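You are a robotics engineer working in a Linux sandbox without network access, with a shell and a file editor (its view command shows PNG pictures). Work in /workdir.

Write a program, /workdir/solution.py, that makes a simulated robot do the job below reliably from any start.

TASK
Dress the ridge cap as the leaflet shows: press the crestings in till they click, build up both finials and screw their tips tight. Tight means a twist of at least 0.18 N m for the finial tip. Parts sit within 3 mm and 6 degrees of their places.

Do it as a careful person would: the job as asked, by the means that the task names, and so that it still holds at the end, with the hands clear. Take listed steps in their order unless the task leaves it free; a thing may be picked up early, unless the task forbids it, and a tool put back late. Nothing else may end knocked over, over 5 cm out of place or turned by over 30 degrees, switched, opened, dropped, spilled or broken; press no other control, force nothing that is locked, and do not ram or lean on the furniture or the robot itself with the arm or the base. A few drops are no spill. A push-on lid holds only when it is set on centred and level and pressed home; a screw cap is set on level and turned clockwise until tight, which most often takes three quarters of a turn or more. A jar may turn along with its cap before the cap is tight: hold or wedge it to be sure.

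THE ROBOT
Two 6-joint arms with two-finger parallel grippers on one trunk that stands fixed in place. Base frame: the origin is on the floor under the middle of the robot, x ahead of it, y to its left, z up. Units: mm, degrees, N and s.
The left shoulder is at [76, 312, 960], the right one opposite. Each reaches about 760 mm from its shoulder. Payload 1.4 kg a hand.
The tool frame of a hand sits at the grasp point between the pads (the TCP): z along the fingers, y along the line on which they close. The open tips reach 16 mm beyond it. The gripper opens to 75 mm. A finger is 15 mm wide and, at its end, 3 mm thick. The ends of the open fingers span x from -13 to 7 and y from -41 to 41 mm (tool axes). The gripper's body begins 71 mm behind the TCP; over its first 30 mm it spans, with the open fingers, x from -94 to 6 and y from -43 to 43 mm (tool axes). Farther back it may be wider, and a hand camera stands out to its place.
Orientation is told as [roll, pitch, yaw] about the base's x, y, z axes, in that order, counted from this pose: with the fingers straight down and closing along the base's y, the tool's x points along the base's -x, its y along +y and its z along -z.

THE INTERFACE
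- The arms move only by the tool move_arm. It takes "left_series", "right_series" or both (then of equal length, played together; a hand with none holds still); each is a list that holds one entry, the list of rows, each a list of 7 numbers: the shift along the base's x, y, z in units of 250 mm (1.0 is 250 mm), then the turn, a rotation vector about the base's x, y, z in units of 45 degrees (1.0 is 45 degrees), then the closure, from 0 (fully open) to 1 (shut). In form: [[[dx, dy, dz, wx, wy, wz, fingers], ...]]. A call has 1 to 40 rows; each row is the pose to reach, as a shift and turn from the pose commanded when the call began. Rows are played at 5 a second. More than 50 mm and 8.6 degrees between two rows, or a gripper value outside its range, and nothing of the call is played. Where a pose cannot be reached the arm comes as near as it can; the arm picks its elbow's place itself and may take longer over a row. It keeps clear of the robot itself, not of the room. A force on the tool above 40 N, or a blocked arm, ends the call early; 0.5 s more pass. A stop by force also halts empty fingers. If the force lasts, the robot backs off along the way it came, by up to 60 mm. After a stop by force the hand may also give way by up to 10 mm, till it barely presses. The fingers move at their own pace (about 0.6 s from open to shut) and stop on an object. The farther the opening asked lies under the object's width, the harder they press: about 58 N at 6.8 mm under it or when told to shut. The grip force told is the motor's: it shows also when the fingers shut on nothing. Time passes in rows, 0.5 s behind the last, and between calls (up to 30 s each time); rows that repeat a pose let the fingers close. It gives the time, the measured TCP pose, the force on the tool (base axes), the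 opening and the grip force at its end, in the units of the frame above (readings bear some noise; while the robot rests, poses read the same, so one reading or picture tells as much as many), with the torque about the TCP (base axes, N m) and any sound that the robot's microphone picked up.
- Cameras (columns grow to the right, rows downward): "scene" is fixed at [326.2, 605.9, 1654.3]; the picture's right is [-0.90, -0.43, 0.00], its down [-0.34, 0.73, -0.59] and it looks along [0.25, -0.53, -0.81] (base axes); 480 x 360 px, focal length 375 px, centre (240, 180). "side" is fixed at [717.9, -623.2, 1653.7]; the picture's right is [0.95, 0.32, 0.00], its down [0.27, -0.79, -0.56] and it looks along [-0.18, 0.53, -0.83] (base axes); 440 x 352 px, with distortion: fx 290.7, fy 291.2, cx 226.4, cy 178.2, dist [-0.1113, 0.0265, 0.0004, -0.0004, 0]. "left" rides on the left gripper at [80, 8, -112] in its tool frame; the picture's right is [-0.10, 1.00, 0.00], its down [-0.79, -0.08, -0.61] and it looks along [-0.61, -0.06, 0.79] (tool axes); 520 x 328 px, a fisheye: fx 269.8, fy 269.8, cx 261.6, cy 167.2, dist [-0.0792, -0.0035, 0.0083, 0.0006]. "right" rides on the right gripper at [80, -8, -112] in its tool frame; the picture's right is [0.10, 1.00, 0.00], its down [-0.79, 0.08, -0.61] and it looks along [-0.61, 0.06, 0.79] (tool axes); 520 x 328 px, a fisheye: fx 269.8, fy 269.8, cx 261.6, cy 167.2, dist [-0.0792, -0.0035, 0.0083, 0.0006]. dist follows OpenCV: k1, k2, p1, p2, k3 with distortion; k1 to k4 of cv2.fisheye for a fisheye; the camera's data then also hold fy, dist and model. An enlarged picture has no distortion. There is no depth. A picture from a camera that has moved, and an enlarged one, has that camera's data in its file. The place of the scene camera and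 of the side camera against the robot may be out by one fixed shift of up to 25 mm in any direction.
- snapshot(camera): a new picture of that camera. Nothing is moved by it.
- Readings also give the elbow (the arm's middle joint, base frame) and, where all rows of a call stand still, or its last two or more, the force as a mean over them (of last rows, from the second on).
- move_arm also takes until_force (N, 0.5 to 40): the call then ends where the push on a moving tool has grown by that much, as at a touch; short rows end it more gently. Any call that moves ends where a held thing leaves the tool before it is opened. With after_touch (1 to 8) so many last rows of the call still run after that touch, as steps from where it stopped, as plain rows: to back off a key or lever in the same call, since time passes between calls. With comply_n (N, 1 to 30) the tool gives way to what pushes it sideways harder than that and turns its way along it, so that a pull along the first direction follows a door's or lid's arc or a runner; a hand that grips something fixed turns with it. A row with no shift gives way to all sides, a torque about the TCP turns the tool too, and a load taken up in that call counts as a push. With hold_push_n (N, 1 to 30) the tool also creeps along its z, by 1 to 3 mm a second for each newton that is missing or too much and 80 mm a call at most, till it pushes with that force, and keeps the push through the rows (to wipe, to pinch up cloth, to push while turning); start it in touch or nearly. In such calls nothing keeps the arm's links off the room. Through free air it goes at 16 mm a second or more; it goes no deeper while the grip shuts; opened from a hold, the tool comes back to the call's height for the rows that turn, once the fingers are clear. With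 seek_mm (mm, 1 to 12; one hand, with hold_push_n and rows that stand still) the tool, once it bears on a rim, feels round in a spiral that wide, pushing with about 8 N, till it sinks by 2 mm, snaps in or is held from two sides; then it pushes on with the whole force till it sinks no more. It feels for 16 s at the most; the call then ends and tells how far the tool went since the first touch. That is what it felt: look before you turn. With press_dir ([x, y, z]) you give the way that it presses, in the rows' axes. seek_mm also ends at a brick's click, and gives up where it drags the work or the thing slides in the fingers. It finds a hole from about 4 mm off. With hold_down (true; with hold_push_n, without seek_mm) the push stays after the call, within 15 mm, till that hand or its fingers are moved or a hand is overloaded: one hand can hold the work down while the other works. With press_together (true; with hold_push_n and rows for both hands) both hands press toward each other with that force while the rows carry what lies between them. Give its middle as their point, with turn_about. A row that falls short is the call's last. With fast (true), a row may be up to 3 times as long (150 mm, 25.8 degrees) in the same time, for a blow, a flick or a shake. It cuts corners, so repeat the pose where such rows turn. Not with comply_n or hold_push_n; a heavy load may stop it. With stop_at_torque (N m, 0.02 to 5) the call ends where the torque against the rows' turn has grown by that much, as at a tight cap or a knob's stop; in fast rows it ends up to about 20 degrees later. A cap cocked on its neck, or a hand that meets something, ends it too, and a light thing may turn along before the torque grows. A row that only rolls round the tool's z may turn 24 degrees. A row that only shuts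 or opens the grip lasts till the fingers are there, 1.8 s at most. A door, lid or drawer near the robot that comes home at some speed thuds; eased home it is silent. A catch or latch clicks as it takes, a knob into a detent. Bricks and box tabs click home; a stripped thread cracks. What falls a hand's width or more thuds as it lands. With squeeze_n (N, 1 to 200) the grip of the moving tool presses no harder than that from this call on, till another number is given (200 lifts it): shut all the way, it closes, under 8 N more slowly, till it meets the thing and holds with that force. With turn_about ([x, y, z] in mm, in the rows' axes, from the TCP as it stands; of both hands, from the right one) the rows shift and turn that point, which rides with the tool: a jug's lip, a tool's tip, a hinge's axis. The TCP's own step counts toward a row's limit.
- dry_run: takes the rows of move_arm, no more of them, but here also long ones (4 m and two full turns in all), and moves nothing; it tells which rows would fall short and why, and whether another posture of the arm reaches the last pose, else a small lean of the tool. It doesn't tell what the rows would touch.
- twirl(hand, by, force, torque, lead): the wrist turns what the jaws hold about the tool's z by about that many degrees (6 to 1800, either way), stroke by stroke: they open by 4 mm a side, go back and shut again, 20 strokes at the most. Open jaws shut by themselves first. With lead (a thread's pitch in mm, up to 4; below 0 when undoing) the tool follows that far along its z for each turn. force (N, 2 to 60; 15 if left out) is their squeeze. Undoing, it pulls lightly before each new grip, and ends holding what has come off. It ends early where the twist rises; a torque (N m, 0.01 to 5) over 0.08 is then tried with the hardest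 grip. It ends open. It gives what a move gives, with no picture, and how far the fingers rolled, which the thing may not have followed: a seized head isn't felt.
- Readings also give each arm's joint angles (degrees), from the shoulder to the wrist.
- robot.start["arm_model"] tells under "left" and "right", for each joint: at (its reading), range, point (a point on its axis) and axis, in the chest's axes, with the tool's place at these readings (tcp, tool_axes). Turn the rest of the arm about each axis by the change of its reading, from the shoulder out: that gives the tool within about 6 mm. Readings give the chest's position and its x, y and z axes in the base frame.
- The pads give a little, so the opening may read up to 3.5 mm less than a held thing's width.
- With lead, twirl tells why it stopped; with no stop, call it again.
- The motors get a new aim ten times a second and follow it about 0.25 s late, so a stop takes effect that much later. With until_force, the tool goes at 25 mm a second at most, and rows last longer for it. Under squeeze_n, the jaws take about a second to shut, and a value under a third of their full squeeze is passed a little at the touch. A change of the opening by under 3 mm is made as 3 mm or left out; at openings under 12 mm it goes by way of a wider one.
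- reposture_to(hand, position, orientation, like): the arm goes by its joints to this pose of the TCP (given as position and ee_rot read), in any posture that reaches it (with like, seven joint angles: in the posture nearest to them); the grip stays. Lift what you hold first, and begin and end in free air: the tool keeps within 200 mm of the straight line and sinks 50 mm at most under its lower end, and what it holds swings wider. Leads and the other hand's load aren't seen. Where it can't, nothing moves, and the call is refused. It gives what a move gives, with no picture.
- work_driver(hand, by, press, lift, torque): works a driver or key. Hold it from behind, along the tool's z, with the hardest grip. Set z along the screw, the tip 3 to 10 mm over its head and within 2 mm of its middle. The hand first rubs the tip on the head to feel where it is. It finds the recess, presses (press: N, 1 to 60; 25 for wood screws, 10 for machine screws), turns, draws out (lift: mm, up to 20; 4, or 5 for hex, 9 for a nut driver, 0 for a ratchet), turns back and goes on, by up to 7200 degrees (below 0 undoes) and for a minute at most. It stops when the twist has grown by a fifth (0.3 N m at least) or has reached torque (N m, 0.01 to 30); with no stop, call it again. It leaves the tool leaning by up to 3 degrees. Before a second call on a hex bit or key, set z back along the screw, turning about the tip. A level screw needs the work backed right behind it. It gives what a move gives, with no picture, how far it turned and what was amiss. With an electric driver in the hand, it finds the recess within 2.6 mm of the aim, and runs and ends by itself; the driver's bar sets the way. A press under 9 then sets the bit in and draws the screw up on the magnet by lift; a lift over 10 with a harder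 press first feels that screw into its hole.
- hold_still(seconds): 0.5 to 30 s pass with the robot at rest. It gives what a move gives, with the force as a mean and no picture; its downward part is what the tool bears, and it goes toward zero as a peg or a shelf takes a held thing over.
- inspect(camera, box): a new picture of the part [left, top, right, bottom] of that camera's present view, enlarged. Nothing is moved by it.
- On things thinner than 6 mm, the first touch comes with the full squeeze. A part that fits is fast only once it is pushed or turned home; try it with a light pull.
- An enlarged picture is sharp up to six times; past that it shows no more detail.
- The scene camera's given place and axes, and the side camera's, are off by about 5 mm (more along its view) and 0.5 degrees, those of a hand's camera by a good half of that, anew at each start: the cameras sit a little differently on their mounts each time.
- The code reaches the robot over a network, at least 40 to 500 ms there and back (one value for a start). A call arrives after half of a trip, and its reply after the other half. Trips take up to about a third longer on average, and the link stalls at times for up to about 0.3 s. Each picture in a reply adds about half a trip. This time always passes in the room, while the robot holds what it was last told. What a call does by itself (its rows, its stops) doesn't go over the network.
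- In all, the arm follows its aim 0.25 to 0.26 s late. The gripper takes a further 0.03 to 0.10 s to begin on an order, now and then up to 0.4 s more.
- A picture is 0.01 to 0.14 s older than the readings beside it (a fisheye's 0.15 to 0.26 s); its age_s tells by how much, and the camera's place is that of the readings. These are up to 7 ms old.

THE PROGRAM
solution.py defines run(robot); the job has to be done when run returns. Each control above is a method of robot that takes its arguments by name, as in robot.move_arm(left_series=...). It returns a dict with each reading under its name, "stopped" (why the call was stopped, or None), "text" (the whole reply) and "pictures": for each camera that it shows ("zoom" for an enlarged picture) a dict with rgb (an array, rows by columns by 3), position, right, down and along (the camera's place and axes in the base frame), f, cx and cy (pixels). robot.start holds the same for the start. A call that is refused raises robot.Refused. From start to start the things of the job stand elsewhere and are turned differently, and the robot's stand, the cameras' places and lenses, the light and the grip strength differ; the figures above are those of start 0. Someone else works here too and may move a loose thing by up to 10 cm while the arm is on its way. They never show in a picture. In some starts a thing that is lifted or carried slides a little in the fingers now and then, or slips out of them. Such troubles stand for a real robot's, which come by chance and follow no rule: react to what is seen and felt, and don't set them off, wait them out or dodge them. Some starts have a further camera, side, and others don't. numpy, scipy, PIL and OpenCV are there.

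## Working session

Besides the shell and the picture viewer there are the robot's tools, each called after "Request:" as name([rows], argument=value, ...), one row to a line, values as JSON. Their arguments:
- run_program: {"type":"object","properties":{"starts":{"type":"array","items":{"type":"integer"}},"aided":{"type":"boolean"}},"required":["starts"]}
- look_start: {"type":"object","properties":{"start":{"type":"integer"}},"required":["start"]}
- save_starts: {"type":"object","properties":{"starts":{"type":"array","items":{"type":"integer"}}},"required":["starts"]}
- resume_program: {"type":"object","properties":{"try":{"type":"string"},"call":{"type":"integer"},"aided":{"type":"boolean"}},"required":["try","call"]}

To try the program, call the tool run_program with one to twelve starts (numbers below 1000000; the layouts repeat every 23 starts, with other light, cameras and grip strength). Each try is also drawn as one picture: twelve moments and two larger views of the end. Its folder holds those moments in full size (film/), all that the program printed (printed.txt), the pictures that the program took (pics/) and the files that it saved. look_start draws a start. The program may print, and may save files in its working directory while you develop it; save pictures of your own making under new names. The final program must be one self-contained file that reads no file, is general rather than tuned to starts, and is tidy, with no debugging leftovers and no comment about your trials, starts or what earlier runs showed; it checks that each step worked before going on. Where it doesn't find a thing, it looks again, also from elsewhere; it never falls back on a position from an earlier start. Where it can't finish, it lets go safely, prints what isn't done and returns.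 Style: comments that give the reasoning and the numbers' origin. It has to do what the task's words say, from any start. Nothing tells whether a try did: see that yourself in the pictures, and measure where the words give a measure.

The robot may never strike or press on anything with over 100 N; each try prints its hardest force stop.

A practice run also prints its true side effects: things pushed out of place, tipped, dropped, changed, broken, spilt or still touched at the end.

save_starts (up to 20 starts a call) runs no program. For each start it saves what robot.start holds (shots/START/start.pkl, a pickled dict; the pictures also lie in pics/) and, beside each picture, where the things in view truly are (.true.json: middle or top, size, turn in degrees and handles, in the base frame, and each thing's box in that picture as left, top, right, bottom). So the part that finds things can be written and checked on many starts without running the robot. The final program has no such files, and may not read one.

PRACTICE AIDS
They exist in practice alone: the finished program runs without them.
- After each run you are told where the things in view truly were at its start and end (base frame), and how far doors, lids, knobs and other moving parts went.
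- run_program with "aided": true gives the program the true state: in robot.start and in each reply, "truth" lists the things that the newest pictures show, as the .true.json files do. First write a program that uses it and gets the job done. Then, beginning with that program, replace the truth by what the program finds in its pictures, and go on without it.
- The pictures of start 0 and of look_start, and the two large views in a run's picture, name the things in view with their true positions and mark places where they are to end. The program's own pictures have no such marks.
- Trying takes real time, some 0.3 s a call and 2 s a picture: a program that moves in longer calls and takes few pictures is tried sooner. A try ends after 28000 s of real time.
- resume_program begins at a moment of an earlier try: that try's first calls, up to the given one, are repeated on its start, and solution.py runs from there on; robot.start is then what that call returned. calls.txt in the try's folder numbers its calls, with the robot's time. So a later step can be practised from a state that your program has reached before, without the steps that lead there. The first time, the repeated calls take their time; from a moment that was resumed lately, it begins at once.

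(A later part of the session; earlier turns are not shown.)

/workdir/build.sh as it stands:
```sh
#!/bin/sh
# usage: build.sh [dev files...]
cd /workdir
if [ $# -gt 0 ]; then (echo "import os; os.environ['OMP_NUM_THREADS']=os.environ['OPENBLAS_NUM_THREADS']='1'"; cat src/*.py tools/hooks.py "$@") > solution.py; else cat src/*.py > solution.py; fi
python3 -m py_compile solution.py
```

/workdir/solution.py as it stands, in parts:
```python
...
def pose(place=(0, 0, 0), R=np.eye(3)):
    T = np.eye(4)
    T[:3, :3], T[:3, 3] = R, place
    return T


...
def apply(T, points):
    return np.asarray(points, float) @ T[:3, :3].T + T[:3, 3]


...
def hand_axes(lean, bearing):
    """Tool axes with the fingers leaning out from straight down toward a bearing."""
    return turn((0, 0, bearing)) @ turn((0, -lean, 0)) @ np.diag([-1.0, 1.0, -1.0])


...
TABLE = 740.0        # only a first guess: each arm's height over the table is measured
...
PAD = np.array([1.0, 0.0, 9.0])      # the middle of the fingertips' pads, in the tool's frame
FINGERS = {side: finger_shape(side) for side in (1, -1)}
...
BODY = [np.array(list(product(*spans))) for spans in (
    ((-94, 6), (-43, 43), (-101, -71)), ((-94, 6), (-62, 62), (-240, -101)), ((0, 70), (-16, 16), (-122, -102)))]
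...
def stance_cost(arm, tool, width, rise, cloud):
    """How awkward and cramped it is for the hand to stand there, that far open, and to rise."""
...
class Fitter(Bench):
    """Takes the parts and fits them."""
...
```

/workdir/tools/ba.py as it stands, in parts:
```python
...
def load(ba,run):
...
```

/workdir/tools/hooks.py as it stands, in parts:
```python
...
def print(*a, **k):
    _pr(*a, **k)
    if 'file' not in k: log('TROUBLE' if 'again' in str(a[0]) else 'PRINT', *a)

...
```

Request:
run_program(starts=[115,116,117,118,119,120,121,122,123,124,125,126], aided=true)

```text
start 115: the program ran to its end; ended at 1821 s after 1297 calls; force stops 0; side effects: none; picture: runs/057_start115/film.png
truly, at the start (base frame, mm): end hood middle [773.0, 346.0, 767.0], turned 68.0 degrees; weather washer middle [454.0, 254.0, 744.0], turned 76.0 degrees; finial pedestal middle [571.0, 234.0, 758.0], turned 84.0 degrees; finial globe middle [560.0, 321.0, 762.0], turned 56.0 degrees; finial collar middle [453.0, 318.0, 746.0], turned 77.0 degrees; end hood middle [676.0, -370.0, 767.0], turned -94.0 degrees; weather washer middle [650.0, -468.0, 744.0], turned -98.0 degrees; finial pedestal middle [459.0, -441.0, 758.0], turned -117.0 degrees; finial globe middle [574.0, -339.0, 762.0], turned -76.0 degrees; finial collar middle [494.0, -323.0, 746.0], turned -77.0 degrees; lily cresting middle [527.0, 68.0, 793.0], turned -97.0 degrees; clover cresting middle [518.0, -4.0, 783.0], turned -97.0 degrees; ring cresting middle [536.0, 139.0, 774.0], turned -97.0 degrees; finial tip middle [538.0, 441.0, 779.0], turned -117.0 degrees; lily cresting middle [514.0, -238.0, 793.0], turned -99.0 degrees; clover cresting middle [537.0, -96.0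, 783.0], turned -99.0 degrees
truly, at the end (base frame, mm): end hood middle [670.0, 143.0, 775.0], turned 89.0 degrees; weather washer middle [670.0, 127.0, 806.0], turned 61.0 degrees; finial pedestal middle [670.0, 128.0, 828.0], turned 76.0 degrees; finial globe middle [670.0, 128.0, 868.0], turned 53.0 degrees; finial collar middle [670.0, 128.0, 896.0], turned 92.0 degrees; end hood middle [670.0, -243.0, 775.0], turned -90.0 degrees; weather washer middle [670.0, -228.0, 806.0], turned -78.0 degrees; finial pedestal middle [670.0, -228.0, 828.0], turned -76.0 degrees; finial globe middle [670.0, -230.0, 868.0], turned -41.0 degrees; finial collar middle [670.0, -230.0, 896.0], turned -45.0 degrees; lily cresting middle [670.0, -26.0, 825.0], turned -90.0 degrees; clover cresting middle [670.0, 24.0, 816.0], turned -90.0 degrees; ring cresting middle [670.0, 74.0, 806.0], turned -90.0 degrees; finial tip middle [671.0, 127.0, 941.0], turned -170.0 degrees; lily cresting middle [670.0, -76.0, 825.0], turned -90.0 degrees; clover cresting middle [670.0, -126.0, 816.0], turned -90.0 degrees
Trying again: the pedestal isn't where it was.
The ridge cap is dressed and both tips are tight.

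start 116: the program ran to its end; ended at 1684 s after 1241 calls; force stops 0; side effects: none; picture: runs/057_start116/film.png
truly, at the start (base frame, mm): end hood middle [737.0, 316.0, 767.0], turned 76.0 degrees; weather washer middle [450.0, 264.0, 744.0], turned 91.0 degrees; finial pedestal middle [573.0, 277.0, 758.0], turned 98.0 degrees; finial globe middle [581.0, 378.0, 762.0], turned 124.0 degrees; finial collar middle [500.0, 339.0, 746.0], turned 74.0 degrees; end hood middle [685.0, -429.0, 767.0], turned -64.0 degrees; weather washer middle [550.0, -427.0, 744.0], turned -87.0 degrees; finial pedestal middle [478.0, -451.0, 758.0], turned -119.0 degrees; finial globe middle [558.0, -327.0, 762.0], turned -85.0 degrees; finial collar middle [436.0, -308.0, 746.0], turned -92.0 degrees; lily cresting middle [548.0, 81.0, 793.0], turned -99.0 degrees; clover cresting middle [536.0, 10.0, 783.0], turned -99.0 degrees; ring cresting middle [559.0, 152.0, 774.0], turned -99.0 degrees; finial tip middle [612.0, 449.0, 779.0], turned -66.0 degrees; lily cresting middle [558.0, -231.0, 793.0], turned -70.0 degrees; clover cresting middle [509.0, -96.0, 783.0], turned -70.0 degrees
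truly, at the end (base frame, mm): end hood middle [670.0, 144.0, 775.0], turned 90.0 degrees; weather washer middle [669.0, 128.0, 806.0], turned 103.0 degrees; finial pedestal middle [669.0, 128.0, 828.0], turned 78.0 degrees; finial globe middle [669.0, 128.0, 868.0], turned 94.0 degrees; finial collar middle [669.0, 127.0, 896.0], turned 77.0 degrees; end hood middle [671.0, -244.0, 775.0], turned -89.0 degrees; weather washer middle [671.0, -228.0, 806.0], turned -89.0 degrees; finial pedestal middle [671.0, -229.0, 828.0], turned -91.0 degrees; finial globe middle [670.0, -229.0, 868.0], turned -51.0 degrees; finial collar middle [671.0, -229.0, 896.0], turned -80.0 degrees; lily cresting middle [670.0, -26.0, 825.0], turned -90.0 degrees; clover cresting middle [670.0, 24.0, 816.0], turned -90.0 degrees; ring cresting middle [670.0, 74.0, 806.0], turned -90.0 degrees; finial tip middle [670.0, 127.0, 941.0], turned -105.0 degrees; lily cresting middle [670.0, -76.0, 825.0], turned -90.0 degrees; clover cresting middle [670.0, -126.0, 816.0], turned -90.0 degrees
Trying again: the washer isn't where it was.
The ridge cap is dressed and both tips are tight.

start 117: the program ran to its end; ended at 2133 s after 1344 calls; force stops 0; side effects: none; picture: runs/057_start117/film.png
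truly, at the start (base frame, mm): end hood middle [765.0, 297.0, 767.0], turned 54.0 degrees; weather washer middle [451.0, 246.0, 744.0], turned 113.0 degrees; finial pedestal middle [561.0, 126.0, 758.0], turned 119.0 degrees; finial globe middle [551.0, 353.0, 762.0], turned 84.0 degrees; finial collar middle [547.0, 289.0, 746.0], turned 82.0 degrees; end hood middle [749.0, -373.0, 767.0], turned -84.0 degrees; weather washer middle [611.0, -492.0, 744.0], turned -118.0 degrees; finial pedestal middle [504.0, -464.0, 758.0], turned -99.0 degrees; finial globe middle [552.0, -339.0, 762.0], turned -103.0 degrees; finial collar middle [459.0, -333.0, 746.0], turned -73.0 degrees; lily cresting middle [477.0, 85.0, 793.0], turned -87.0 degrees; clover cresting middle [480.0, 13.0, 783.0], turned -87.0 degrees; ring cresting middle [473.0, 157.0, 774.0], turned -87.0 degrees; finial tip middle [486.0, 364.0, 779.0], turned -66.0 degrees; lily cresting middle [494.0, -249.0, 793.0], turned -101.0 degrees; clover cresting middle [522.0, -108.0, 783.0], turned -101.0 degrees
truly, at the end (base frame, mm): end hood middle [670.0, 143.0, 775.0], turned 89.0 degrees; weather washer middle [671.0, 128.0, 806.0], turned 101.0 degrees; finial pedestal middle [671.0, 127.0, 828.0], turned 107.0 degrees; finial globe middle [670.0, 126.0, 868.0], turned 7.0 degrees; finial collar middle [670.0, 127.0, 896.0], turned 93.0 degrees; end hood middle [669.0, -243.0, 775.0], turned -90.0 degrees; weather washer middle [669.0, -228.0, 806.0], turned -78.0 degrees; finial pedestal middle [669.0, -229.0, 828.0], turned -68.0 degrees; finial globe middle [669.0, -229.0, 868.0], turned -69.0 degrees; finial collar middle [669.0, -230.0, 896.0], turned 84.0 degrees; lily cresting middle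 [670.0, -26.0, 825.0], turned -90.0 degrees; clover cresting middle [670.0, 24.0, 816.0], turned -90.0 degrees; ring cresting middle [670.0, 74.0, 806.0], turned -90.0 degrees; finial tip middle [671.0, 127.0, 941.0], turned -97.0 degrees; lily cresting middle [670.0, -76.0, 825.0], turned -90.0 degrees; clover cresting middle [670.0, -126.0, 816.0], turned -91.0 degrees
Trying again: the tip isn't where it was.
The ridge cap is dressed and both tips are tight.

start 118: the program ran to its end; ended at 1736 s after 1300 calls; force stops 0; side effects: none; picture: runs/057_start118/film.png
truly, at the start (base frame, mm): end hood middle [737.0, 342.0, 767.0], turned 80.0 degrees; weather washer middle [461.0, 220.0, 744.0], turned 59.0 degrees; finial pedestal middle [554.0, 237.0, 758.0], turned 75.0 degrees; finial globe middle [553.0, 310.0, 762.0], turned 92.0 degrees; finial collar middle [476.0, 289.0, 746.0], turned 75.0 degrees; end hood middle [741.0, -367.0, 767.0], turned -87.0 degrees; weather washer middle [545.0, -469.0, 744.0], turned -85.0 degrees; finial pedestal middle [462.0, -432.0, 758.0], turned -73.0 degrees; finial globe middle [562.0, -301.0, 762.0], turned -99.0 degrees; finial collar middle [549.0, -373.0, 746.0], turned -101.0 degrees; lily cresting middle [495.0, 66.0, 793.0], turned -108.0 degrees; clover cresting middle [472.0, -2.0, 783.0], turned -108.0 degrees; ring cresting middle [517.0, 134.0, 774.0], turned -108.0 degrees; finial tip middle [565.0, 456.0, 779.0], turned -96.0 degrees; lily cresting middle [479.0, -242.0, 793.0], turned -96.0 degrees; clover cresting middle [493.0, -99.0, 783.0], turned -96.0 degrees
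truly, at the end (base frame, mm): end hood middle [670.0, 143.0, 775.0], turned 90.0 degrees; weather washer middle [670.0, 128.0, 806.0], turned 67.0 degrees; finial pedestal middle [671.0, 127.0, 828.0], turned 64.0 degrees; finial globe middle [671.0, 128.0, 868.0], turned 74.0 degrees; finial collar middle [670.0, 127.0, 896.0], turned 72.0 degrees; end hood middle [670.0, -244.0, 775.0], turned -91.0 degrees; weather washer middle [670.0, -229.0, 806.0], turned -66.0 degrees; finial pedestal middle [670.0, -229.0, 828.0], turned -43.0 degrees; finial globe middle [669.0, -229.0, 868.0], turned -75.0 degrees; finial collar middle [669.0, -229.0, 896.0], turned -65.0 degrees; lily cresting middle [670.0, -26.0, 825.0], turned -90.0 degrees; clover cresting middle [670.0, 24.0, 816.0], turned -90.0 degrees; ring cresting middle [670.0, 74.0, 806.0], turned -90.0 degrees; finial tip middle [671.0, 127.0, 941.0], turned -138.0 degrees; lily cresting middle [670.0, -76.0, 825.0], turned -91.0 degrees; clover cresting middle [670.0, -126.0, 816.0], turned -90.0 degrees
The ridge cap is dressed and both tips are tight.

start 119: the program ran to its end; ended at 2209 s after 1404 calls; force stops 0; side effects: none; picture: runs/057_start119/film.png
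truly, at the start (base frame, mm): end hood middle [792.0, 262.0, 767.0], turned 76.0 degrees; weather washer middle [474.0, 231.0, 744.0], turned 71.0 degrees; finial pedestal middle [576.0, 282.0, 758.0], turned 81.0 degrees; finial globe middle [639.0, 364.0, 762.0], turned 103.0 degrees; finial collar middle [459.0, 306.0, 746.0], turned 58.0 degrees; end hood middle [811.0, -459.0, 767.0], turned -58.0 degrees; weather washer middle [555.0, -495.0, 744.0], turned -68.0 degrees; finial pedestal middle [460.0, -403.0, 758.0], turned -82.0 degrees; finial globe middle [635.0, -377.0, 762.0], turned -66.0 degrees; finial collar middle [509.0, -331.0, 746.0], turned -54.0 degrees; lily cresting middle [479.0, 89.0, 793.0], turned -70.0 degrees; clover cresting middle [504.0, 22.0, 783.0], turned -70.0 degrees; ring cresting middle [455.0, 157.0, 774.0], turned -70.0 degrees; finial tip middle [560.0, 399.0, 779.0], turned -99.0 degrees; lily cresting middle [504.0, -229.0, 793.0], turned -80.0 degrees; clover cresting middle [478.0, -87.0, 783.0], turned -80.0 degrees
truly, at the end (base frame, mm): end hood middle [670.0, 143.0, 775.0], turned 89.0 degrees; weather washer middle [670.0, 128.0, 806.0], turned 94.0 degrees; finial pedestal middle [670.0, 127.0, 828.0], turned 48.0 degrees; finial globe middle [669.0, 128.0, 868.0], turned 52.0 degrees; finial collar middle [670.0, 127.0, 896.0], turned 68.0 degrees; end hood middle [670.0, -244.0, 775.0], turned -89.0 degrees; weather washer middle [670.0, -228.0, 806.0], turned -40.0 degrees; finial pedestal middle [670.0, -228.0, 828.0], turned -61.0 degrees; finial globe middle [669.0, -229.0, 868.0], turned -45.0 degrees; finial collar middle [669.0, -230.0, 896.0], turned -8.0 degrees; lily cresting middle [670.0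, -26.0, 825.0], turned -89.0 degrees; clover cresting middle [670.0, 24.0, 816.0], turned -90.0 degrees; ring cresting middle [670.0, 74.0, 806.0], turned -89.0 degrees; finial tip middle [671.0, 127.0, 941.0], turned -139.0 degrees; lily cresting middle [670.0, -76.0, 825.0], turned -90.0 degrees; clover cresting middle [670.0, -126.0, 816.0], turned -90.0 degrees
The ridge cap is dressed and both tips are tight.

start 120: the program ran to its end; ended at 1802 s after 1377 calls; force stops 0; side effects: none; picture: runs/057_start120/film.png
truly, at the start (base frame, mm): end hood middle [683.0, 263.0, 767.0], turned 93.0 degrees; weather washer middle [479.0, 234.0, 744.0], turned 88.0 degrees; finial pedestal middle [559.0, 289.0, 758.0], turned 71.0 degrees; finial globe middle [584.0, 368.0, 762.0], turned 89.0 degrees; finial collar middle [449.0, 294.0, 746.0], turned 90.0 degrees; end hood middle [695.0, -417.0, 767.0], turned -95.0 degrees; weather washer middle [454.0, -474.0, 744.0], turned -98.0 degrees; finial pedestal middle [503.0, -408.0, 758.0], turned -110.0 degrees; finial globe middle [554.0, -319.0, 762.0], turned -89.0 degrees; finial collar middle [445.0, -329.0, 746.0], turned -96.0 degrees; lily cresting middle [515.0, 79.0, 793.0], turned -109.0 degrees; clover cresting middle [492.0, 10.0, 783.0], turned -109.0 degrees; ring cresting middle [538.0, 147.0, 774.0], turned -109.0 degrees; finial tip middle [437.0, 400.0, 779.0], turned -92.0 degrees; lily cresting middle [457.0, -245.0, 793.0], turned -92.0 degrees; clover cresting middle [461.0, -101.0, 783.0], turned -92.0 degrees
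truly, at the end (base frame, mm): end hood middle [670.0, 143.0, 775.0], turned 90.0 degrees; weather washer middle [670.0, 127.0, 806.0], turned 88.0 degrees; finial pedestal middle [671.0, 128.0, 828.0], turned 50.0 degrees; finial globe middle [670.0, 128.0, 868.0], turned 59.0 degrees; finial collar middle [669.0, 127.0, 896.0], turned 110.0 degrees; end hood middle [671.0, -243.0, 775.0], turned -90.0 degrees; weather washer middle [671.0, -227.0, 806.0], turned -75.0 degrees; finial pedestal middle [671.0, -228.0, 828.0], turned -89.0 degrees; finial globe middle [670.0, -229.0, 868.0], turned -62.0 degrees; finial collar middle [670.0, -229.0, 896.0], turned -71.0 degrees; lily cresting middle [670.0, -25.0, 825.0], turned -91.0 degrees; clover cresting middle [670.0, 25.0, 816.0], turned -90.0 degrees; ring cresting middle [670.0, 75.0, 806.0], turned -90.0 degrees; finial tip middle [670.0, 128.0, 941.0], turned -125.0 degrees; lily cresting middle [670.0, -75.0, 825.0], turned -91.0 degrees; clover cresting middle [670.0, -125.0, 816.0], turned -90.0 degrees
The ridge cap is dressed and both tips are tight.

start 121: the program ran to its end; ended at 2309 s after 1339 calls; force stops 0; side effects: none; picture: runs/057_start121/film.png
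truly, at the start (base frame, mm): end hood middle [773.0, 342.0, 767.0], turned 60.0 degrees; weather washer middle [604.0, 322.0, 744.0], turned 106.0 degrees; finial pedestal middle [591.0, 224.0, 758.0], turned 90.0 degrees; finial globe middle [627.0, 390.0, 762.0], turned 97.0 degrees; finial collar middle [486.0, 279.0, 746.0], turned 87.0 degrees; end hood middle [745.0, -371.0, 767.0], turned -98.0 degrees; weather washer middle [621.0, -406.0, 744.0], turned -112.0 degrees; finial pedestal middle [480.0, -432.0, 758.0], turned -61.0 degrees; finial globe middle [552.0, -291.0, 762.0], turned -75.0 degrees; finial collar middle [558.0, -360.0, 746.0], turned -68.0 degrees; lily cresting middle [510.0, 83.0, 793.0], turned -82.0 degrees; clover cresting middle [520.0, 12.0, 783.0], turned -82.0 degrees; ring cresting middle [501.0, 155.0, 774.0], turned -82.0 degrees; finial tip middle [548.0, 445.0, 779.0], turned -114.0 degrees; lily cresting middle [466.0, -219.0, 793.0], turned -85.0 degrees; clover cresting middle [453.0, -75.0, 783.0], turned -85.0 degrees
truly, at the end (base frame, mm): end hood middle [671.0, 143.0, 775.0], turned 89.0 degrees; weather washer middle [670.0, 128.0, 806.0], turned 97.0 degrees; finial pedestal middle [671.0, 127.0, 828.0], turned 80.0 degrees; finial globe middle [670.0, 127.0, 868.0], turned 55.0 degrees; finial collar middle [670.0, 127.0, 896.0], turned 101.0 degrees; end hood middle [670.0, -243.0, 775.0], turned -90.0 degrees; weather washer middle [670.0, -228.0, 806.0], turned -72.0 degrees; finial pedestal middle [670.0, -228.0, 828.0], turned -32.0 degrees; finial globe middle [670.0, -228.0, 868.0], turned -63.0 degrees; finial collar middle [670.0, -230.0, 896.0], turned 122.0 degrees; lily cresting middle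 [670.0, -26.0, 825.0], turned -90.0 degrees; clover cresting middle [670.0, 24.0, 816.0], turned -90.0 degrees; ring cresting middle [670.0, 74.0, 806.0], turned -90.0 degrees; finial tip middle [670.0, 127.0, 941.0], turned -160.0 degrees; lily cresting middle [670.0, -76.0, 825.0], turned -90.0 degrees; clover cresting middle [670.0, -126.0, 816.0], turned -90.0 degrees
The ridge cap is dressed and both tips are tight.

start 122: the program ran to its end; ended at 2126 s after 1402 calls; force stops 0; side effects: none; picture: runs/057_start122/film.png
truly, at the start (base frame, mm): end hood middle [758.0, 357.0, 767.0], turned 107.0 degrees; weather washer middle [477.0, 251.0, 744.0], turned 68.0 degrees; finial pedestal middle [564.0, 263.0, 758.0], turned 67.0 degrees; finial globe middle [640.0, 278.0, 762.0], turned 74.0 degrees; finial collar middle [501.0, 348.0, 746.0], turned 66.0 degrees; end hood middle [681.0, -483.0, 767.0], turned -98.0 degrees; weather washer middle [537.0, -438.0, 744.0], turned -95.0 degrees; finial pedestal middle [468.0, -448.0, 758.0], turned -91.0 degrees; finial globe middle [630.0, -383.0, 762.0], turned -87.0 degrees; finial collar middle [578.0, -253.0, 746.0], turned -90.0 degrees; lily cresting middle [471.0, 70.0, 793.0], turned -80.0 degrees; clover cresting middle [483.0, -1.0, 783.0], turned -80.0 degrees; ring cresting middle [459.0, 141.0, 774.0], turned -80.0 degrees; finial tip middle [603.0, 425.0, 779.0], turned -103.0 degrees; lily cresting middle [512.0, -232.0, 793.0], turned -93.0 degrees; clover cresting middle [520.0, -89.0, 783.0], turned -93.0 degrees
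truly, at the end (base frame, mm): end hood middle [670.0, 143.0, 775.0], turned 90.0 degrees; weather washer middle [670.0, 128.0, 806.0], turned 75.0 degrees; finial pedestal middle [670.0, 127.0, 828.0], turned 47.0 degrees; finial globe middle [669.0, 128.0, 868.0], turned 56.0 degrees; finial collar middle [670.0, 126.0, 896.0], turned 119.0 degrees; end hood middle [669.0, -244.0, 775.0], turned -89.0 degrees; weather washer middle [669.0, -228.0, 806.0], turned -53.0 degrees; finial pedestal middle [669.0, -228.0, 828.0], turned -53.0 degrees; finial globe middle [669.0, -228.0, 868.0], turned -85.0 degrees; finial collar middle [668.0, -229.0, 896.0], turned 22.0 degrees; lily cresting middle [670.0, -26.0, 825.0], turned -90.0 degrees; clover cresting middle [670.0, 24.0, 816.0], turned -90.0 degrees; ring cresting middle [670.0, 74.0, 806.0], turned -90.0 degrees; finial tip middle [670.0, 127.0, 941.0], turned -135.0 degrees; lily cresting middle [670.0, -76.0, 825.0], turned -90.0 degrees; clover cresting middle [670.0, -126.0, 816.0], turned -90.0 degrees
The ridge cap is dressed and both tips are tight.

start 123: the program ran to its end; ended at 2150 s after 1363 calls; force stops 0; side effects: none; picture: runs/057_start123/film.png
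truly, at the start (base frame, mm): end hood middle [779.0, 318.0, 767.0], turned 105.0 degrees; weather washer middle [572.0, 231.0, 744.0], turned 119.0 degrees; finial pedestal middle [663.0, 269.0, 758.0], turned 98.0 degrees; finial globe middle [568.0, 382.0, 762.0], turned 112.0 degrees; finial collar middle [473.0, 279.0, 746.0], turned 108.0 degrees; end hood middle [753.0, -443.0, 767.0], turned -86.0 degrees; weather washer middle [561.0, -408.0, 744.0], turned -124.0 degrees; finial pedestal middle [471.0, -407.0, 758.0], turned -86.0 degrees; finial globe middle [539.0, -312.0, 762.0], turned -112.0 degrees; finial collar middle [460.0, -335.0, 746.0], turned -70.0 degrees; lily cresting middle [516.0, 82.0, 793.0], turned -113.0 degrees; clover cresting middle [488.0, 15.0, 783.0], turned -113.0 degrees; ring cresting middle [544.0, 148.0, 774.0], turned -113.0 degrees; finial tip middle [544.0, 303.0, 779.0], turned -125.0 degrees; lily cresting middle [463.0, -192.0, 793.0], turned -123.0 degrees; clover cresting middle [540.0, -70.0, 783.0], turned -123.0 degrees
truly, at the end (base frame, mm): end hood middle [670.0, 143.0, 775.0], turned 90.0 degrees; weather washer middle [671.0, 127.0, 806.0], turned 113.0 degrees; finial pedestal middle [672.0, 128.0, 828.0], turned 77.0 degrees; finial globe middle [671.0, 128.0, 868.0], turned 92.0 degrees; finial collar middle [670.0, 127.0, 896.0], turned 105.0 degrees; end hood middle [670.0, -244.0, 775.0], turned -89.0 degrees; weather washer middle [670.0, -229.0, 806.0], turned -94.0 degrees; finial pedestal middle [670.0, -228.0, 828.0], turned -57.0 degrees; finial globe middle [668.0, -229.0, 868.0], turned -100.0 degrees; finial collar middle [668.0, -229.0, 896.0], turned -10.0 degrees; lily cresting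 middle [670.0, -26.0, 825.0], turned -90.0 degrees; clover cresting middle [670.0, 24.0, 816.0], turned -90.0 degrees; ring cresting middle [670.0, 74.0, 806.0], turned -89.0 degrees; finial tip middle [671.0, 127.0, 941.0], turned -155.0 degrees; lily cresting middle [670.0, -76.0, 825.0], turned -90.0 degrees; clover cresting middle [670.0, -125.0, 816.0], turned -90.0 degrees
The ridge cap is dressed and both tips are tight.

start 124: the program ran to its end; ended at 1284 s after 1018 calls; force stops 0; side effects: none; picture: runs/057_start124/film.png
truly, at the start (base frame, mm): end hood middle [718.0, 359.0, 767.0], turned 87.0 degrees; weather washer middle [468.0, 210.0, 744.0], turned 58.0 degrees; finial pedestal middle [551.0, 127.0, 758.0], turned 101.0 degrees; finial globe middle [570.0, 368.0, 762.0], turned 111.0 degrees; finial collar middle [527.0, 241.0, 746.0], turned 83.0 degrees; end hood middle [799.0, -425.0, 767.0], turned -110.0 degrees; weather washer middle [618.0, -515.0, 744.0], turned -121.0 degrees; finial pedestal middle [459.0, -445.0, 758.0], turned -93.0 degrees; finial globe middle [558.0, -332.0, 762.0], turned -123.0 degrees; finial collar middle [585.0, -400.0, 746.0], turned -86.0 degrees; lily cresting middle [474.0, 64.0, 793.0], turned -94.0 degrees; clover cresting middle [470.0, -8.0, 783.0], turned -94.0 degrees; ring cresting middle [479.0, 136.0, 774.0], turned -94.0 degrees; finial tip middle [458.0, 376.0, 779.0], turned -88.0 degrees; lily cresting middle [471.0, -228.0, 793.0], turned -115.0 degrees; clover cresting middle [533.0, -98.0, 783.0], turned -115.0 degrees
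truly, at the end (base frame, mm): end hood middle [669.0, 143.0, 775.0], turned 90.0 degrees; weather washer middle [670.0, 128.0, 806.0], turned 79.0 degrees; finial pedestal middle [670.0, 128.0, 828.0], turned 101.0 degrees; finial globe middle [570.0, 368.0, 762.0], turned 111.0 degrees; finial collar middle [527.0, 241.0, 746.0], turned 83.0 degrees; end hood middle [670.0, -244.0, 775.0], turned -90.0 degrees; weather washer middle [670.0, -229.0, 806.0], turned -104.0 degrees; finial pedestal middle [476.0, -464.0, 758.0], turned 178.0 degrees; finial globe middle [558.0, -332.0, 762.0], turned -123.0 degrees; finial collar middle [585.0, -400.0, 746.0], turned -86.0 degrees; lily cresting middle [670.0, -25.0, 825.0], turned -90.0 degrees; clover cresting middle [670.0, 25.0, 816.0], turned -90.0 degrees; ring cresting middle [670.0, 75.0, 806.0], turned -90.0 degrees; finial tip middle [458.0, 376.0, 779.0], turned -88.0 degrees; lily cresting middle [670.0, -75.0, 825.0], turned -90.0 degrees; clover cresting middle [670.0, -125.0, 816.0], turned -90.0 degrees
Trying again: the pedestal isn't in the hand.
Trying again: no pedestal is to be seen.
Trying again: no pedestal is to be seen.
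Trying again: no pedestal is to be seen.
Trying again: no pedestal is to be seen.
Stopped: no pedestal is to be seen. Not fitted: pedestal, globe, globe, collar, collar, tip, tip.

start 125: the program ran to its end; ended at 1963 s after 1214 calls; force stops 0; side effects: none; picture: runs/057_start125/film.png
truly, at the start (base frame, mm): end hood middle [691.0, 341.0, 767.0], turned 102.0 degrees; weather washer middle [561.0, 283.0, 744.0], turned 85.0 degrees; finial pedestal middle [549.0, 197.0, 758.0], turned 94.0 degrees; finial globe middle [701.0, 249.0, 762.0], turned 94.0 degrees; finial collar middle [574.0, 345.0, 746.0], turned 93.0 degrees; end hood middle [676.0, -413.0, 767.0], turned -119.0 degrees; weather washer middle [589.0, -522.0, 744.0], turned -114.0 degrees; finial pedestal middle [455.0, -407.0, 758.0], turned -67.0 degrees; finial globe middle [531.0, -325.0, 762.0], turned -101.0 degrees; finial collar middle [450.0, -263.0, 746.0], turned -72.0 degrees; lily cresting middle [458.0, 60.0, 793.0], turned -93.0 degrees; clover cresting middle [454.0, -12.0, 783.0], turned -93.0 degrees; ring cresting middle [463.0, 132.0, 774.0], turned -93.0 degrees; finial tip middle [445.0, 396.0, 779.0], turned -127.0 degrees; lily cresting middle [543.0, -247.0, 793.0], turned -86.0 degrees; clover cresting middle [533.0, -104.0, 783.0], turned -86.0 degrees
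truly, at the end (base frame, mm): end hood middle [671.0, 143.0, 775.0], turned 90.0 degrees; weather washer middle [671.0, 128.0, 806.0], turned 73.0 degrees; finial pedestal middle [672.0, 128.0, 828.0], turned 84.0 degrees; finial globe middle [671.0, 128.0, 868.0], turned 84.0 degrees; finial collar middle [670.0, 127.0, 896.0], turned -148.0 degrees; end hood middle [669.0, -244.0, 775.0], turned -89.0 degrees; weather washer middle [670.0, -228.0, 806.0], turned -84.0 degrees; finial pedestal middle [670.0, -229.0, 828.0], turned -36.0 degrees; finial globe middle [669.0, -228.0, 868.0], turned -119.0 degrees; finial collar middle [669.0, -230.0, 896.0], turned -14.0 degrees; lily cresting middle [670.0, -26.0, 825.0], turned -91.0 degrees; clover cresting middle [670.0, 24.0, 816.0], turned -90.0 degrees; ring cresting middle [670.0, 74.0, 806.0], turned -90.0 degrees; finial tip middle [671.0, 127.0, 941.0], turned -163.0 degrees; lily cresting middle [670.0, -76.0, 825.0], turned -90.0 degrees; clover cresting middle [670.0, -126.0, 816.0], turned -91.0 degrees
The ridge cap is dressed and both tips are tight.

start 126: the program ran to its end; ended at 1609 s after 1226 calls; force stops 0; side effects: none; picture: runs/057_start126/film.png
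truly, at the start (base frame, mm): end hood middle [764.0, 357.0, 767.0], turned 88.0 degrees; weather washer middle [494.0, 244.0, 744.0], turned 117.0 degrees; finial pedestal middle [629.0, 275.0, 758.0], turned 68.0 degrees; finial globe middle [630.0, 381.0, 762.0], turned 77.0 degrees; finial collar middle [529.0, 359.0, 746.0], turned 112.0 degrees; end hood middle [696.0, -440.0, 767.0], turned -104.0 degrees; weather washer middle [588.0, -407.0, 744.0], turned -129.0 degrees; finial pedestal middle [491.0, -464.0, 758.0], turned -105.0 degrees; finial globe middle [660.0, -345.0, 762.0], turned -91.0 degrees; finial collar middle [543.0, -327.0, 746.0], turned -123.0 degrees; lily cresting middle [480.0, 78.0, 793.0], turned -98.0 degrees; clover cresting middle [470.0, 7.0, 783.0], turned -98.0 degrees; ring cresting middle [490.0, 149.0, 774.0], turned -98.0 degrees; finial tip middle [536.0, 302.0, 779.0], turned -69.0 degrees; lily cresting middle [514.0, -231.0, 793.0], turned -70.0 degrees; clover cresting middle [464.0, -95.0, 783.0], turned -70.0 degrees
truly, at the end (base frame, mm): end hood middle [671.0, 143.0, 775.0], turned 90.0 degrees; weather washer middle [671.0, 127.0, 806.0], turned 113.0 degrees; finial pedestal middle [671.0, 128.0, 828.0], turned 16.0 degrees; finial globe middle [670.0, 127.0, 868.0], turned 60.0 degrees; finial collar middle [670.0, 127.0, 896.0], turned -2.0 degrees; end hood middle [671.0, -243.0, 775.0], turned -90.0 degrees; weather washer middle [670.0, -228.0, 806.0], turned 168.0 degrees; finial pedestal middle [671.0, -228.0, 828.0], turned -75.0 degrees; finial globe middle [670.0, -229.0, 868.0], turned -55.0 degrees; finial collar middle [670.0, -229.0, 896.0], turned -87.0 degrees; lily cresting middle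 [670.0, -26.0, 825.0], turned -90.0 degrees; clover cresting middle [670.0, 24.0, 816.0], turned -90.0 degrees; ring cresting middle [670.0, 74.0, 806.0], turned -89.0 degrees; finial tip middle [670.0, 127.0, 941.0], turned -94.0 degrees; lily cresting middle [670.0, -76.0, 825.0], turned -90.0 degrees; clover cresting middle [670.0, -126.0, 816.0], turned -90.0 degrees
The ridge cap is dressed and both tips are tight.
```

```bash
cd /workdir; W=170 ./E 057_start124 "TROUBLE|MOVED|thud|left the tool|PLAN ped|TAKEN ped|INHAND ped" 24; W=140 ./E 057 "left the tool|thud|isn't in the hand" 6 | grep -v "^==" | head; for r in 043 046 050 057; do grep -h "isn't in the hand" runs/${r}_start*/log.txt | cut -d: -f2 ; done | sort | uniq -c
```

```text
== runs/057_start124
[478 750s] MOVED end hood [ 763. -426. 767.] yaw -105 tilt 0
[645 1006s] PLAN pedestal left 0.53 lean 52.5 [546.06 127.48 740.11] bearing -20
[666 1030s] TAKEN pedestal w 23.8 in-hand off [-0.09 -0.08 -0. ] [ 0.53 -0.27 -0. ] [551, 127, 801] yaw 101 tilt 0 z [783, 819] err [-3.97 -0.06 0.31]
[686 1068s] PLAN pedestal right 0.53 lean 52.5 [ 458.27 -449.29 741.29] bearing -20
[703 1087s] TAKEN pedestal w 23.4 in-hand off [ 0.14 -0.23 -0.14] [-0.26 -0.3 0.02] [461, -446, 802] yaw -93 tilt 0 z [784, 821] err [-0.89 0.31 0.95]
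[704 1091s] EXTRA {'stopped in row 5 (right hand)': 'the held thing left the tool'}
[704 1091s] TROUBLE Trying again: the pedestal isn't in the hand.
[770 1164s] TROUBLE Trying again: no pedestal is to be seen.
[832 1234s] TROUBLE Trying again: no pedestal is to be seen.
[895 1309s] TROUBLE Trying again: no pedestal is to be seen.
[957 1379s] TROUBLE Trying again: no pedestal is to be seen.
[704 1091s] EXTRA {'stopped in row 5 (right hand)': 'the held thing left the tool'}
[704 1091s] TROUBLE Trying again: the pedestal isn't in the hand.
      2  the globe isn't in the hand.
      5  the hood isn't in the hand.
      3  the pedestal isn't in the hand.
      2  the washer isn't in the hand.
```

```bash
cd /workdir; ./F 057_start124 700 770 150 | grep -E "ident|EXTRA|TROUBLE" | head -20; ls runs/057_start124/o07[0-3]*.jpg | tr '\n' ' '; ls runs/057_start124/pics | grep -E "^0?7[0-3]" | head -30 | tr '\n' ' '; ls runs/057_start124/film; for r in 043 046 050 057; do grep -l "isn't in the hand" runs/${r}_start*/log.txt; done
```

```text
[704 1091s] EXTRA {'stopped in row 5 (right hand)': 'the held thing left the tool'}
[704 1091s] TROUBLE Trying again: the pedestal isn't in the hand.
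[712 1099s] ident None [ 478. -459. 765.]
[717 1104s] ident None [ 478. -462. 765.]
[718 1105s] ident None [ 396. -363. 765.]
[723 1111s] ident None [ 474. -465. 765.]
[724 1113s] ident None [ 396. -293. 765.]
[768 1161s] ident None [836. 246. 765.]
[770 1164s] TROUBLE Trying again: no pedestal is to be seen.
runs/057_start124/o0702.jpg runs/057_start124/o0703.jpg runs/057_start124/o0711.jpg runs/057_start124/o0716.jpg runs/057_start124/o0722.jpg runs/057_start124/o0728.jpg runs/057_start124/o0735.jpg runs/057_start124/o0739.jpg 071_right.json 071_right.png 703_left.json 703_left.png 704_zoom.json 704_zoom.png 707_left.json 707_left.png 708_zoom.json 708_zoom.png 712_left.json 712_left.png 713_zoom.json 713_zoom.png 719_left.json 719_left.png 720_zoom.json 720_zoom.png 725_left.json 725_left.png 726_zoom.json 726_zoom.png 729_left.json 729_left.png 730_zoom.json 730_zoom.png 737_left.json 737_left.png 738_zoom.json 738_zoom.png 00_0s.png
01_47s.png
02_86s.png
03_136s.png
04_215s.png
05_300s.png
06_463s.png
07_601s.png
08_744s.png
09_924s.png
10_1081s.png
11_1284s.png
runs/043_start29/log.txt
runs/043_start7/log.txt
runs/046_start51/log.txt
runs/046_start52/log.txt
runs/046_start55/log.txt
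runs/050_start70/log.txt
runs/050_start73/log.txt
runs/050_start74/log.txt
runs/050_start80/log.txt
runs/057_start124/log.txt
```

```bash
cd /workdir; ls runs/057_start124/pics | wc -l; ls runs/057_start124/pics | sort -n | tail -400 | grep png | awk -F_ '$1>=590 && $1<=660' | tr '\n' ' '; sed -n 700,726p runs/057_start124/calls.txt | cut -c1-120
```

```text
714
593_right.png 594_zoom.png 602_right.png 603_zoom.png 610_left.png 611_zoom.png 614_left.png 615_zoom.png 619_left.png 620_zoom.png 625_left.png 626_zoom.png 631_left.png 632_zoom.png 635_left.png 636_zoom.png 640_left.png 641_zoom.png 650_left.png 651_zoom.png 657_right.png 658_zoom.png 700 852.1 s move_arm
701 853.1 s move_arm
702 853.3 s snapshot
703 853.8 s inspect
704 856.5 s move_arm
705 857.4 s reposture_to
706 858.4 s move_arm
707 859.7 s move_arm
708 863.2 s move_arm
709 864.2 s move_arm
710 865.3 s move_arm
711 865.4 s snapshot
712 866.1 s inspect
713 868.4 s move_arm
714 869.5 s move_arm
715 870.5 s move_arm
716 870.7 s snapshot
717 871.3 s inspect
718 872.1 s inspect
719 875.8 s move_arm
720 876.8 s move_arm
721 877.9 s move_arm
722 878.0 s snapshot
723 878.7 s inspect
724 879.6 s inspect
725 882.4 s move_arm
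726 883.5 s move_arm
```

View /workdir/runs/057_start124/o0716.jpg

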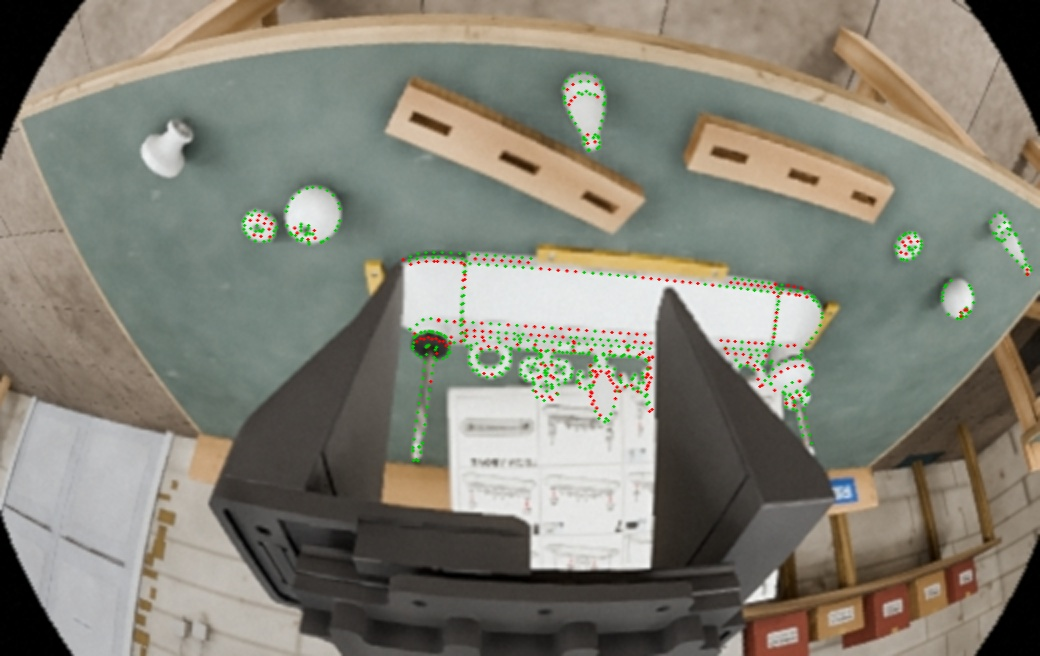

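```bash
cd /workdir; for f in $(grep -l "left the tool\|isn't in the hand" runs/0[3-5]*/log.txt); do echo -n "$f: " | sed 's/runs.//; s/.log.txt//'; awk '/PLAN /{k=$4" "$5} /left the tool/{printf "%s; ", k}' $f; echo; done; python3 - <<'EOF'
import pickle, numpy as np
s=pickle.load(open('shots/0/start.pkl','rb')) if __import__('os').path.exists('shots/0/start.pkl') else pickle.load(open('runs/057_start124/start.pkl','rb'))
print(s['arm_model']['left']['range'], s['arm_model']['left']['at'])
EOF
```

```text
031_start0: ; ; 
034_start1: clover 1; 
034_start2: 
035_start4: 
041_start5: hood left; 
042_start6: hood left; 
043_start29: 
043_start7: globe left; 
045_start25: 
045_start5: hood left; 
045_start9: 
046_start51: washer left; 
046_start52: hood left; 
046_start55: hood right; 
050_start70: globe right; 
050_start73: hood right; 
050_start74: hood left; hood left; 
050_start80: pedestal left; pedestal left; 
052_start70: globe right; 
053_start102: hood left; hood left; 
057_start124: pedestal right; 
[[-148.0, 173.0], [-88.0, 118.0], [0.0, 0.0], [2.0, 175.0], [-88.0, 88.0], [2.0, 178.0], [-118.0, 118.0]] [-36.6, 5.3, 0.0, 102.52, 72.66, 90.65, -35.69]
```

```bash
cd /workdir; ./build.sh; cp solution.py /tmp/sol_final_v1.py; cat > /tmp/map.py <<'EOF'
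import sys, pickle; sys.path.insert(0,'/tmp')
from sol_final_v1 import *
class R: pass
r=R(); r.start=pickle.load(open('/workdir/runs/057_start124/start.pkl','rb')); r.Refused=Exception
b=Fitter(r); arm=b.arms[0]
cloud=np.array([[2000.,0,0]])
for h in (12.4, 37):
  for rad in (400,450,500,550,600):
    print('h',h,'r',rad)
    for bearing in (0,30,60,90,120):
        row=''
        for lean in range(-45,66,5):
            Rm=hand_axes(lean,bearing)
            T=pose(np.array([arm.points[0][0]+rad,arm.points[0][1],TABLE+h])-Rm@PAD,Rm)
            c=stance_cost(arm,T,43,15,cloud)
            low=min(apply(T,FINGERS[1].corners)[:,2].min()-TABLE+5, apply(T,BODY[0])[:,2].min()-TABLE, apply(T,BODY[1])[:,2].min()-TABLE)
            row+=' ' if c==np.inf else 'x' if low<5 else str(min(int(c),9))
        print('   b%4d |%s|'%(bearing,row))
EOF
python3 /tmp/map.py
```

```text
h 12.4 r 400
   b   0 |      00000000000000   |
   b  30 |     100000000000000   |
   b  60 |   00000000000000000   |
   b  90 |x0000000000000000001   |
   b 120 |x000000011             |
h 12.4 r 450
   b   0 |        100000000000   |
   b  30 |       3000000000000   |
   b  60 |     300000000000000   |
   b  90 |x0000000000000000001   |
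   b 120 |x000000011             |
h 12.4 r 500
   b   0 |          2000000000   |
   b  30 |          1000000000   |
   b  60 |         20000000000   |
   b  90 |   21100000000000125   |
   b 120 |x00000011              |
h 12.4 r 550
   b   0 |             0000000   |
   b  30 |             0000000   |
   b  60 |              100000   |
   b  90 |                       |
   b 120 |x00001123              |
h 12.4 r 600
   b   0 |               00000   |
   b  30 |               20000   |
   b  60 |                   3   |
   b  90 |                       |
   b 120 |x34                    |
h 37 r 400
   b   0 |      1000000000000000 |
   b  30 |     20000000000000000 |
   b  60 |   0000000000000000000 |
   b  90 |00000000000000000001   |
   b 120 |0000000011             |
h 37 r 450
   b   0 |        10000000000000 |
   b  30 |        00000000000000 |
   b  60 |      1000000000000000 |
   b  90 |000000000000000000002  |
   b 120 |0000000011             |
h 37 r 500
   b   0 |          300000000000 |
   b  30 |          200000000000 |
   b  60 |         3100000000000 |
   b  90 |   2110000000000113    |
   b 120 |000000011              |
h 37 r 550
   b   0 |             000000000 |
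   b  30 |             100000000 |
   b  60 |              20000000 |
   b  90 |                       |
   b 120 |000001123              |
h 37 r 600
   b   0 |               1000000 |
   b  30 |               3000000 |
   b  60 |                   311 |
   b  90 |                       |
   b 120 |234                    |
```

```bash
cd /workdir; cp -r src /tmp/src_bak8; grep -n "doubts\|\.stands\|spots_for\|self.spots\|close_by\|tilt_of\|turnings" src/*.py tools/hooks.py | cut -c1-170; sed -n '/truth watch/,$p' tools/hooks.py; cat tools/ed.py
```

```text
src/40_belief.py:43:        self.stands = False      # whether it is known to stand upright
src/40_belief.py:54:        """Starts afresh from that pose, with these doubts (mm and degrees)."""
src/40_belief.py:56:        self.belief.reset(self.slot, self.doubts(shift, rise, tilt, yaw))
src/40_belief.py:58:    def doubts(self, shift, rise, tilt, yaw):
src/70_survey.py:65:                self.belief.loosen(thing.slot, thing.doubts(0.25, 0.05, 0.03, 0.1))
src/70_survey.py:218:        thing.holder, thing.fitted_to, thing.stands = None, None, False
src/70_survey.py:278:            thing.stands = True
src/70_survey.py:282:        self.belief.loosen(self.ridge.slot, self.ridge.doubts(10, 0.1, 0.05, 3))
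src/75_plans.py:124:def tilt_of(axis):
src/75_plans.py:128:def turnings(arm, globe, bore, puts, cloud):
src/75_plans.py:136:            yield Plan(cost + tilt_of(put[:3, :3] @ in_hand) / 7, arm, globe, take, put)
src/75_plans.py:167:def spots_for(arm, kind, hand, goal, visited, cloud):
src/80_skills.py:33:        self.belief.loosen(part.slot, part.doubts(2, 0.5, 0.3, 2))
src/80_skills.py:71:    def spots(self, arm, part, hand, close_by):
src/80_skills.py:75:        goal = shoulder if close_by else min(rods, key=lambda T: np.linalg.norm((T - shoulder)[:3, 3]))
src/80_skills.py:77:        return spots_for(arm, part.kind, hand, goal, visited, self.cloud(part))
src/80_skills.py:79:    def set_down(self, arm, close_by=False):
src/80_skills.py:82:        spot = cheapest(self.spots(arm, part, inverse(part.at()), close_by))
src/80_skills.py:95:        part.stands = False
src/80_skills.py:203:            if tilt_of(bore) < 20:
src/80_skills.py:204:                globe.stands = True
src/80_skills.py:207:                    if any(cost < AWKWARD for cost, _ in self.spots(arm, globe, put, True))]
src/80_skills.py:208:            plan = cheapest(turnings(arm, globe, bore, puts, self.cloud(globe)))
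src/80_skills.py:212:            self.set_down(arm, close_by=True)
src/80_skills.py:226:                if kind == "globe" and not part.stands:
# ---- truth watch: a thing is new if nothing of its name has been seen within 4 mm of there
SEEN = {}
def watch(truth):
    held = [a.held.kind for a in DEV['b'].arms if a.held] if DEV.get('b') else []
    for d in truth:
        c = np.array(d['centre']); L = SEEN.setdefault(d['name'], [])
        if not L or min(np.linalg.norm(c - e) for e in L) > 4:
            if DEV['n'] > 80 and not any(h in d['name'].replace('cresting', '') for h in held): log('MOVED', d['name'], c, 'yaw', d['yaw'], 'tilt', d.get('tilt'))
            L.append(c)
_pg = Proxy.__getattr__
def _g(s, name):
    f = _pg(s, name)
    def g(**k):
        r = f(**k)
        if r.get('truth'): watch(r['truth'])
        return r
    return g
Proxy.__getattr__ = _g
_bi = Bench.__init__
def _b(self, robot): _bi(self, robot); DEV['b'] = self; watch(robot.start.get('truth') or [])
Bench.__init__ = _b
_lk = Bench.look
def _l(self, arm, *spots):
    H = arm.held and arm.held.at(); r = _lk(self, arm, *spots); DEV['proof'] = r.proof
    import sys; f = sys._getframe(1)
    if f.f_code.co_name == 'sight': log('  sight', f.f_locals['part'].kind, '%.2f' % r.proof[f.f_locals['part']])
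    if arm.held:
        E = inverse(H) @ arm.held.at()
        if np.linalg.norm(E[:3, 3]) > 1.5 or np.linalg.norm(turn_of(E)) > 2.5 or r.proof[arm.held] < .4: log('INHAND', arm.held.kind, E[:3, 3], turn_of(E), 'q %.2f' % r.proof[arm.held], 'w', arm.width, tru(arm.held))
    if f.f_code.co_name == 'measure': log('  tip h %.1f' % self.off_place(f.f_locals['tip'], f.f_locals['place'])[2], 'ridge', self.ridge.at()[:3, 3], tru(f.f_locals['tip']))
    return r
Bench.look = _l
trace(Fitter, 'tighten', lambda b, r, arm, arc: log('TIGHTEN', r, arm.twist, len(arc)))
trace(Fitter, 'screw', lambda b, r, arm, tip, place: log('SCREWED h %.1f' % (inverse(b.ridge.at() @ place) @ tip.at())[2, 3], tru(tip)))
def fitted(b, kind, end): return any(t.kind == kind and t.fitted_to and np.sign(t.guess[0, 3]) == end for t in b.things)
def go_on(b, kinds=CRESTINGS + FINIAL):
    for kind in kinds:
        for end in (1, -1):
            if not fitted(b, kind, end): b.fill(kind, end)
def few_strokes(n):
    global STROKES; STROKES = n; f = Fitter.screw
    def g(*a):
        try: f(*a)
        except Trouble as e:
            if 'tight' not in str(e): raise
    Fitter.screw = g
_run = run
def run(robot):
    try: pickle.dump(dict(robot.start), open('start.pkl', 'wb')); _run(Proxy(robot))
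    except Exception: log(traceback.format_exc())
    finally: dump()
trace(Fitter, 'rake', lambda b, r, t, p, *a: log('RAKED', p.part.at()[:3, 3], heading(p.part.at()[:3, 0]), tru(p.part)), lambda b, t, p, *a: (log('RAKE', p.cost, p.part.at()[:3, 3], heading(p.part.at()[:3, 0])), save(b, 'rake%d' % DEV['n'])))
def sub(f,a,b,n=1):
    f=f if f.startswith('/') else '/workdir/'+f
    s=open(f).read(); assert a in s,(f,a); open(f,'w').write(s.replace(a,b,n))
def cut(f,a,b,new):
    f=f if f.startswith('/') else '/workdir/'+f
    s=open(f).read(); i=s.index(a); j=s.index(b,i) if b else len(s); open(f,'w').write(s[:i]+new+s[j:])
```

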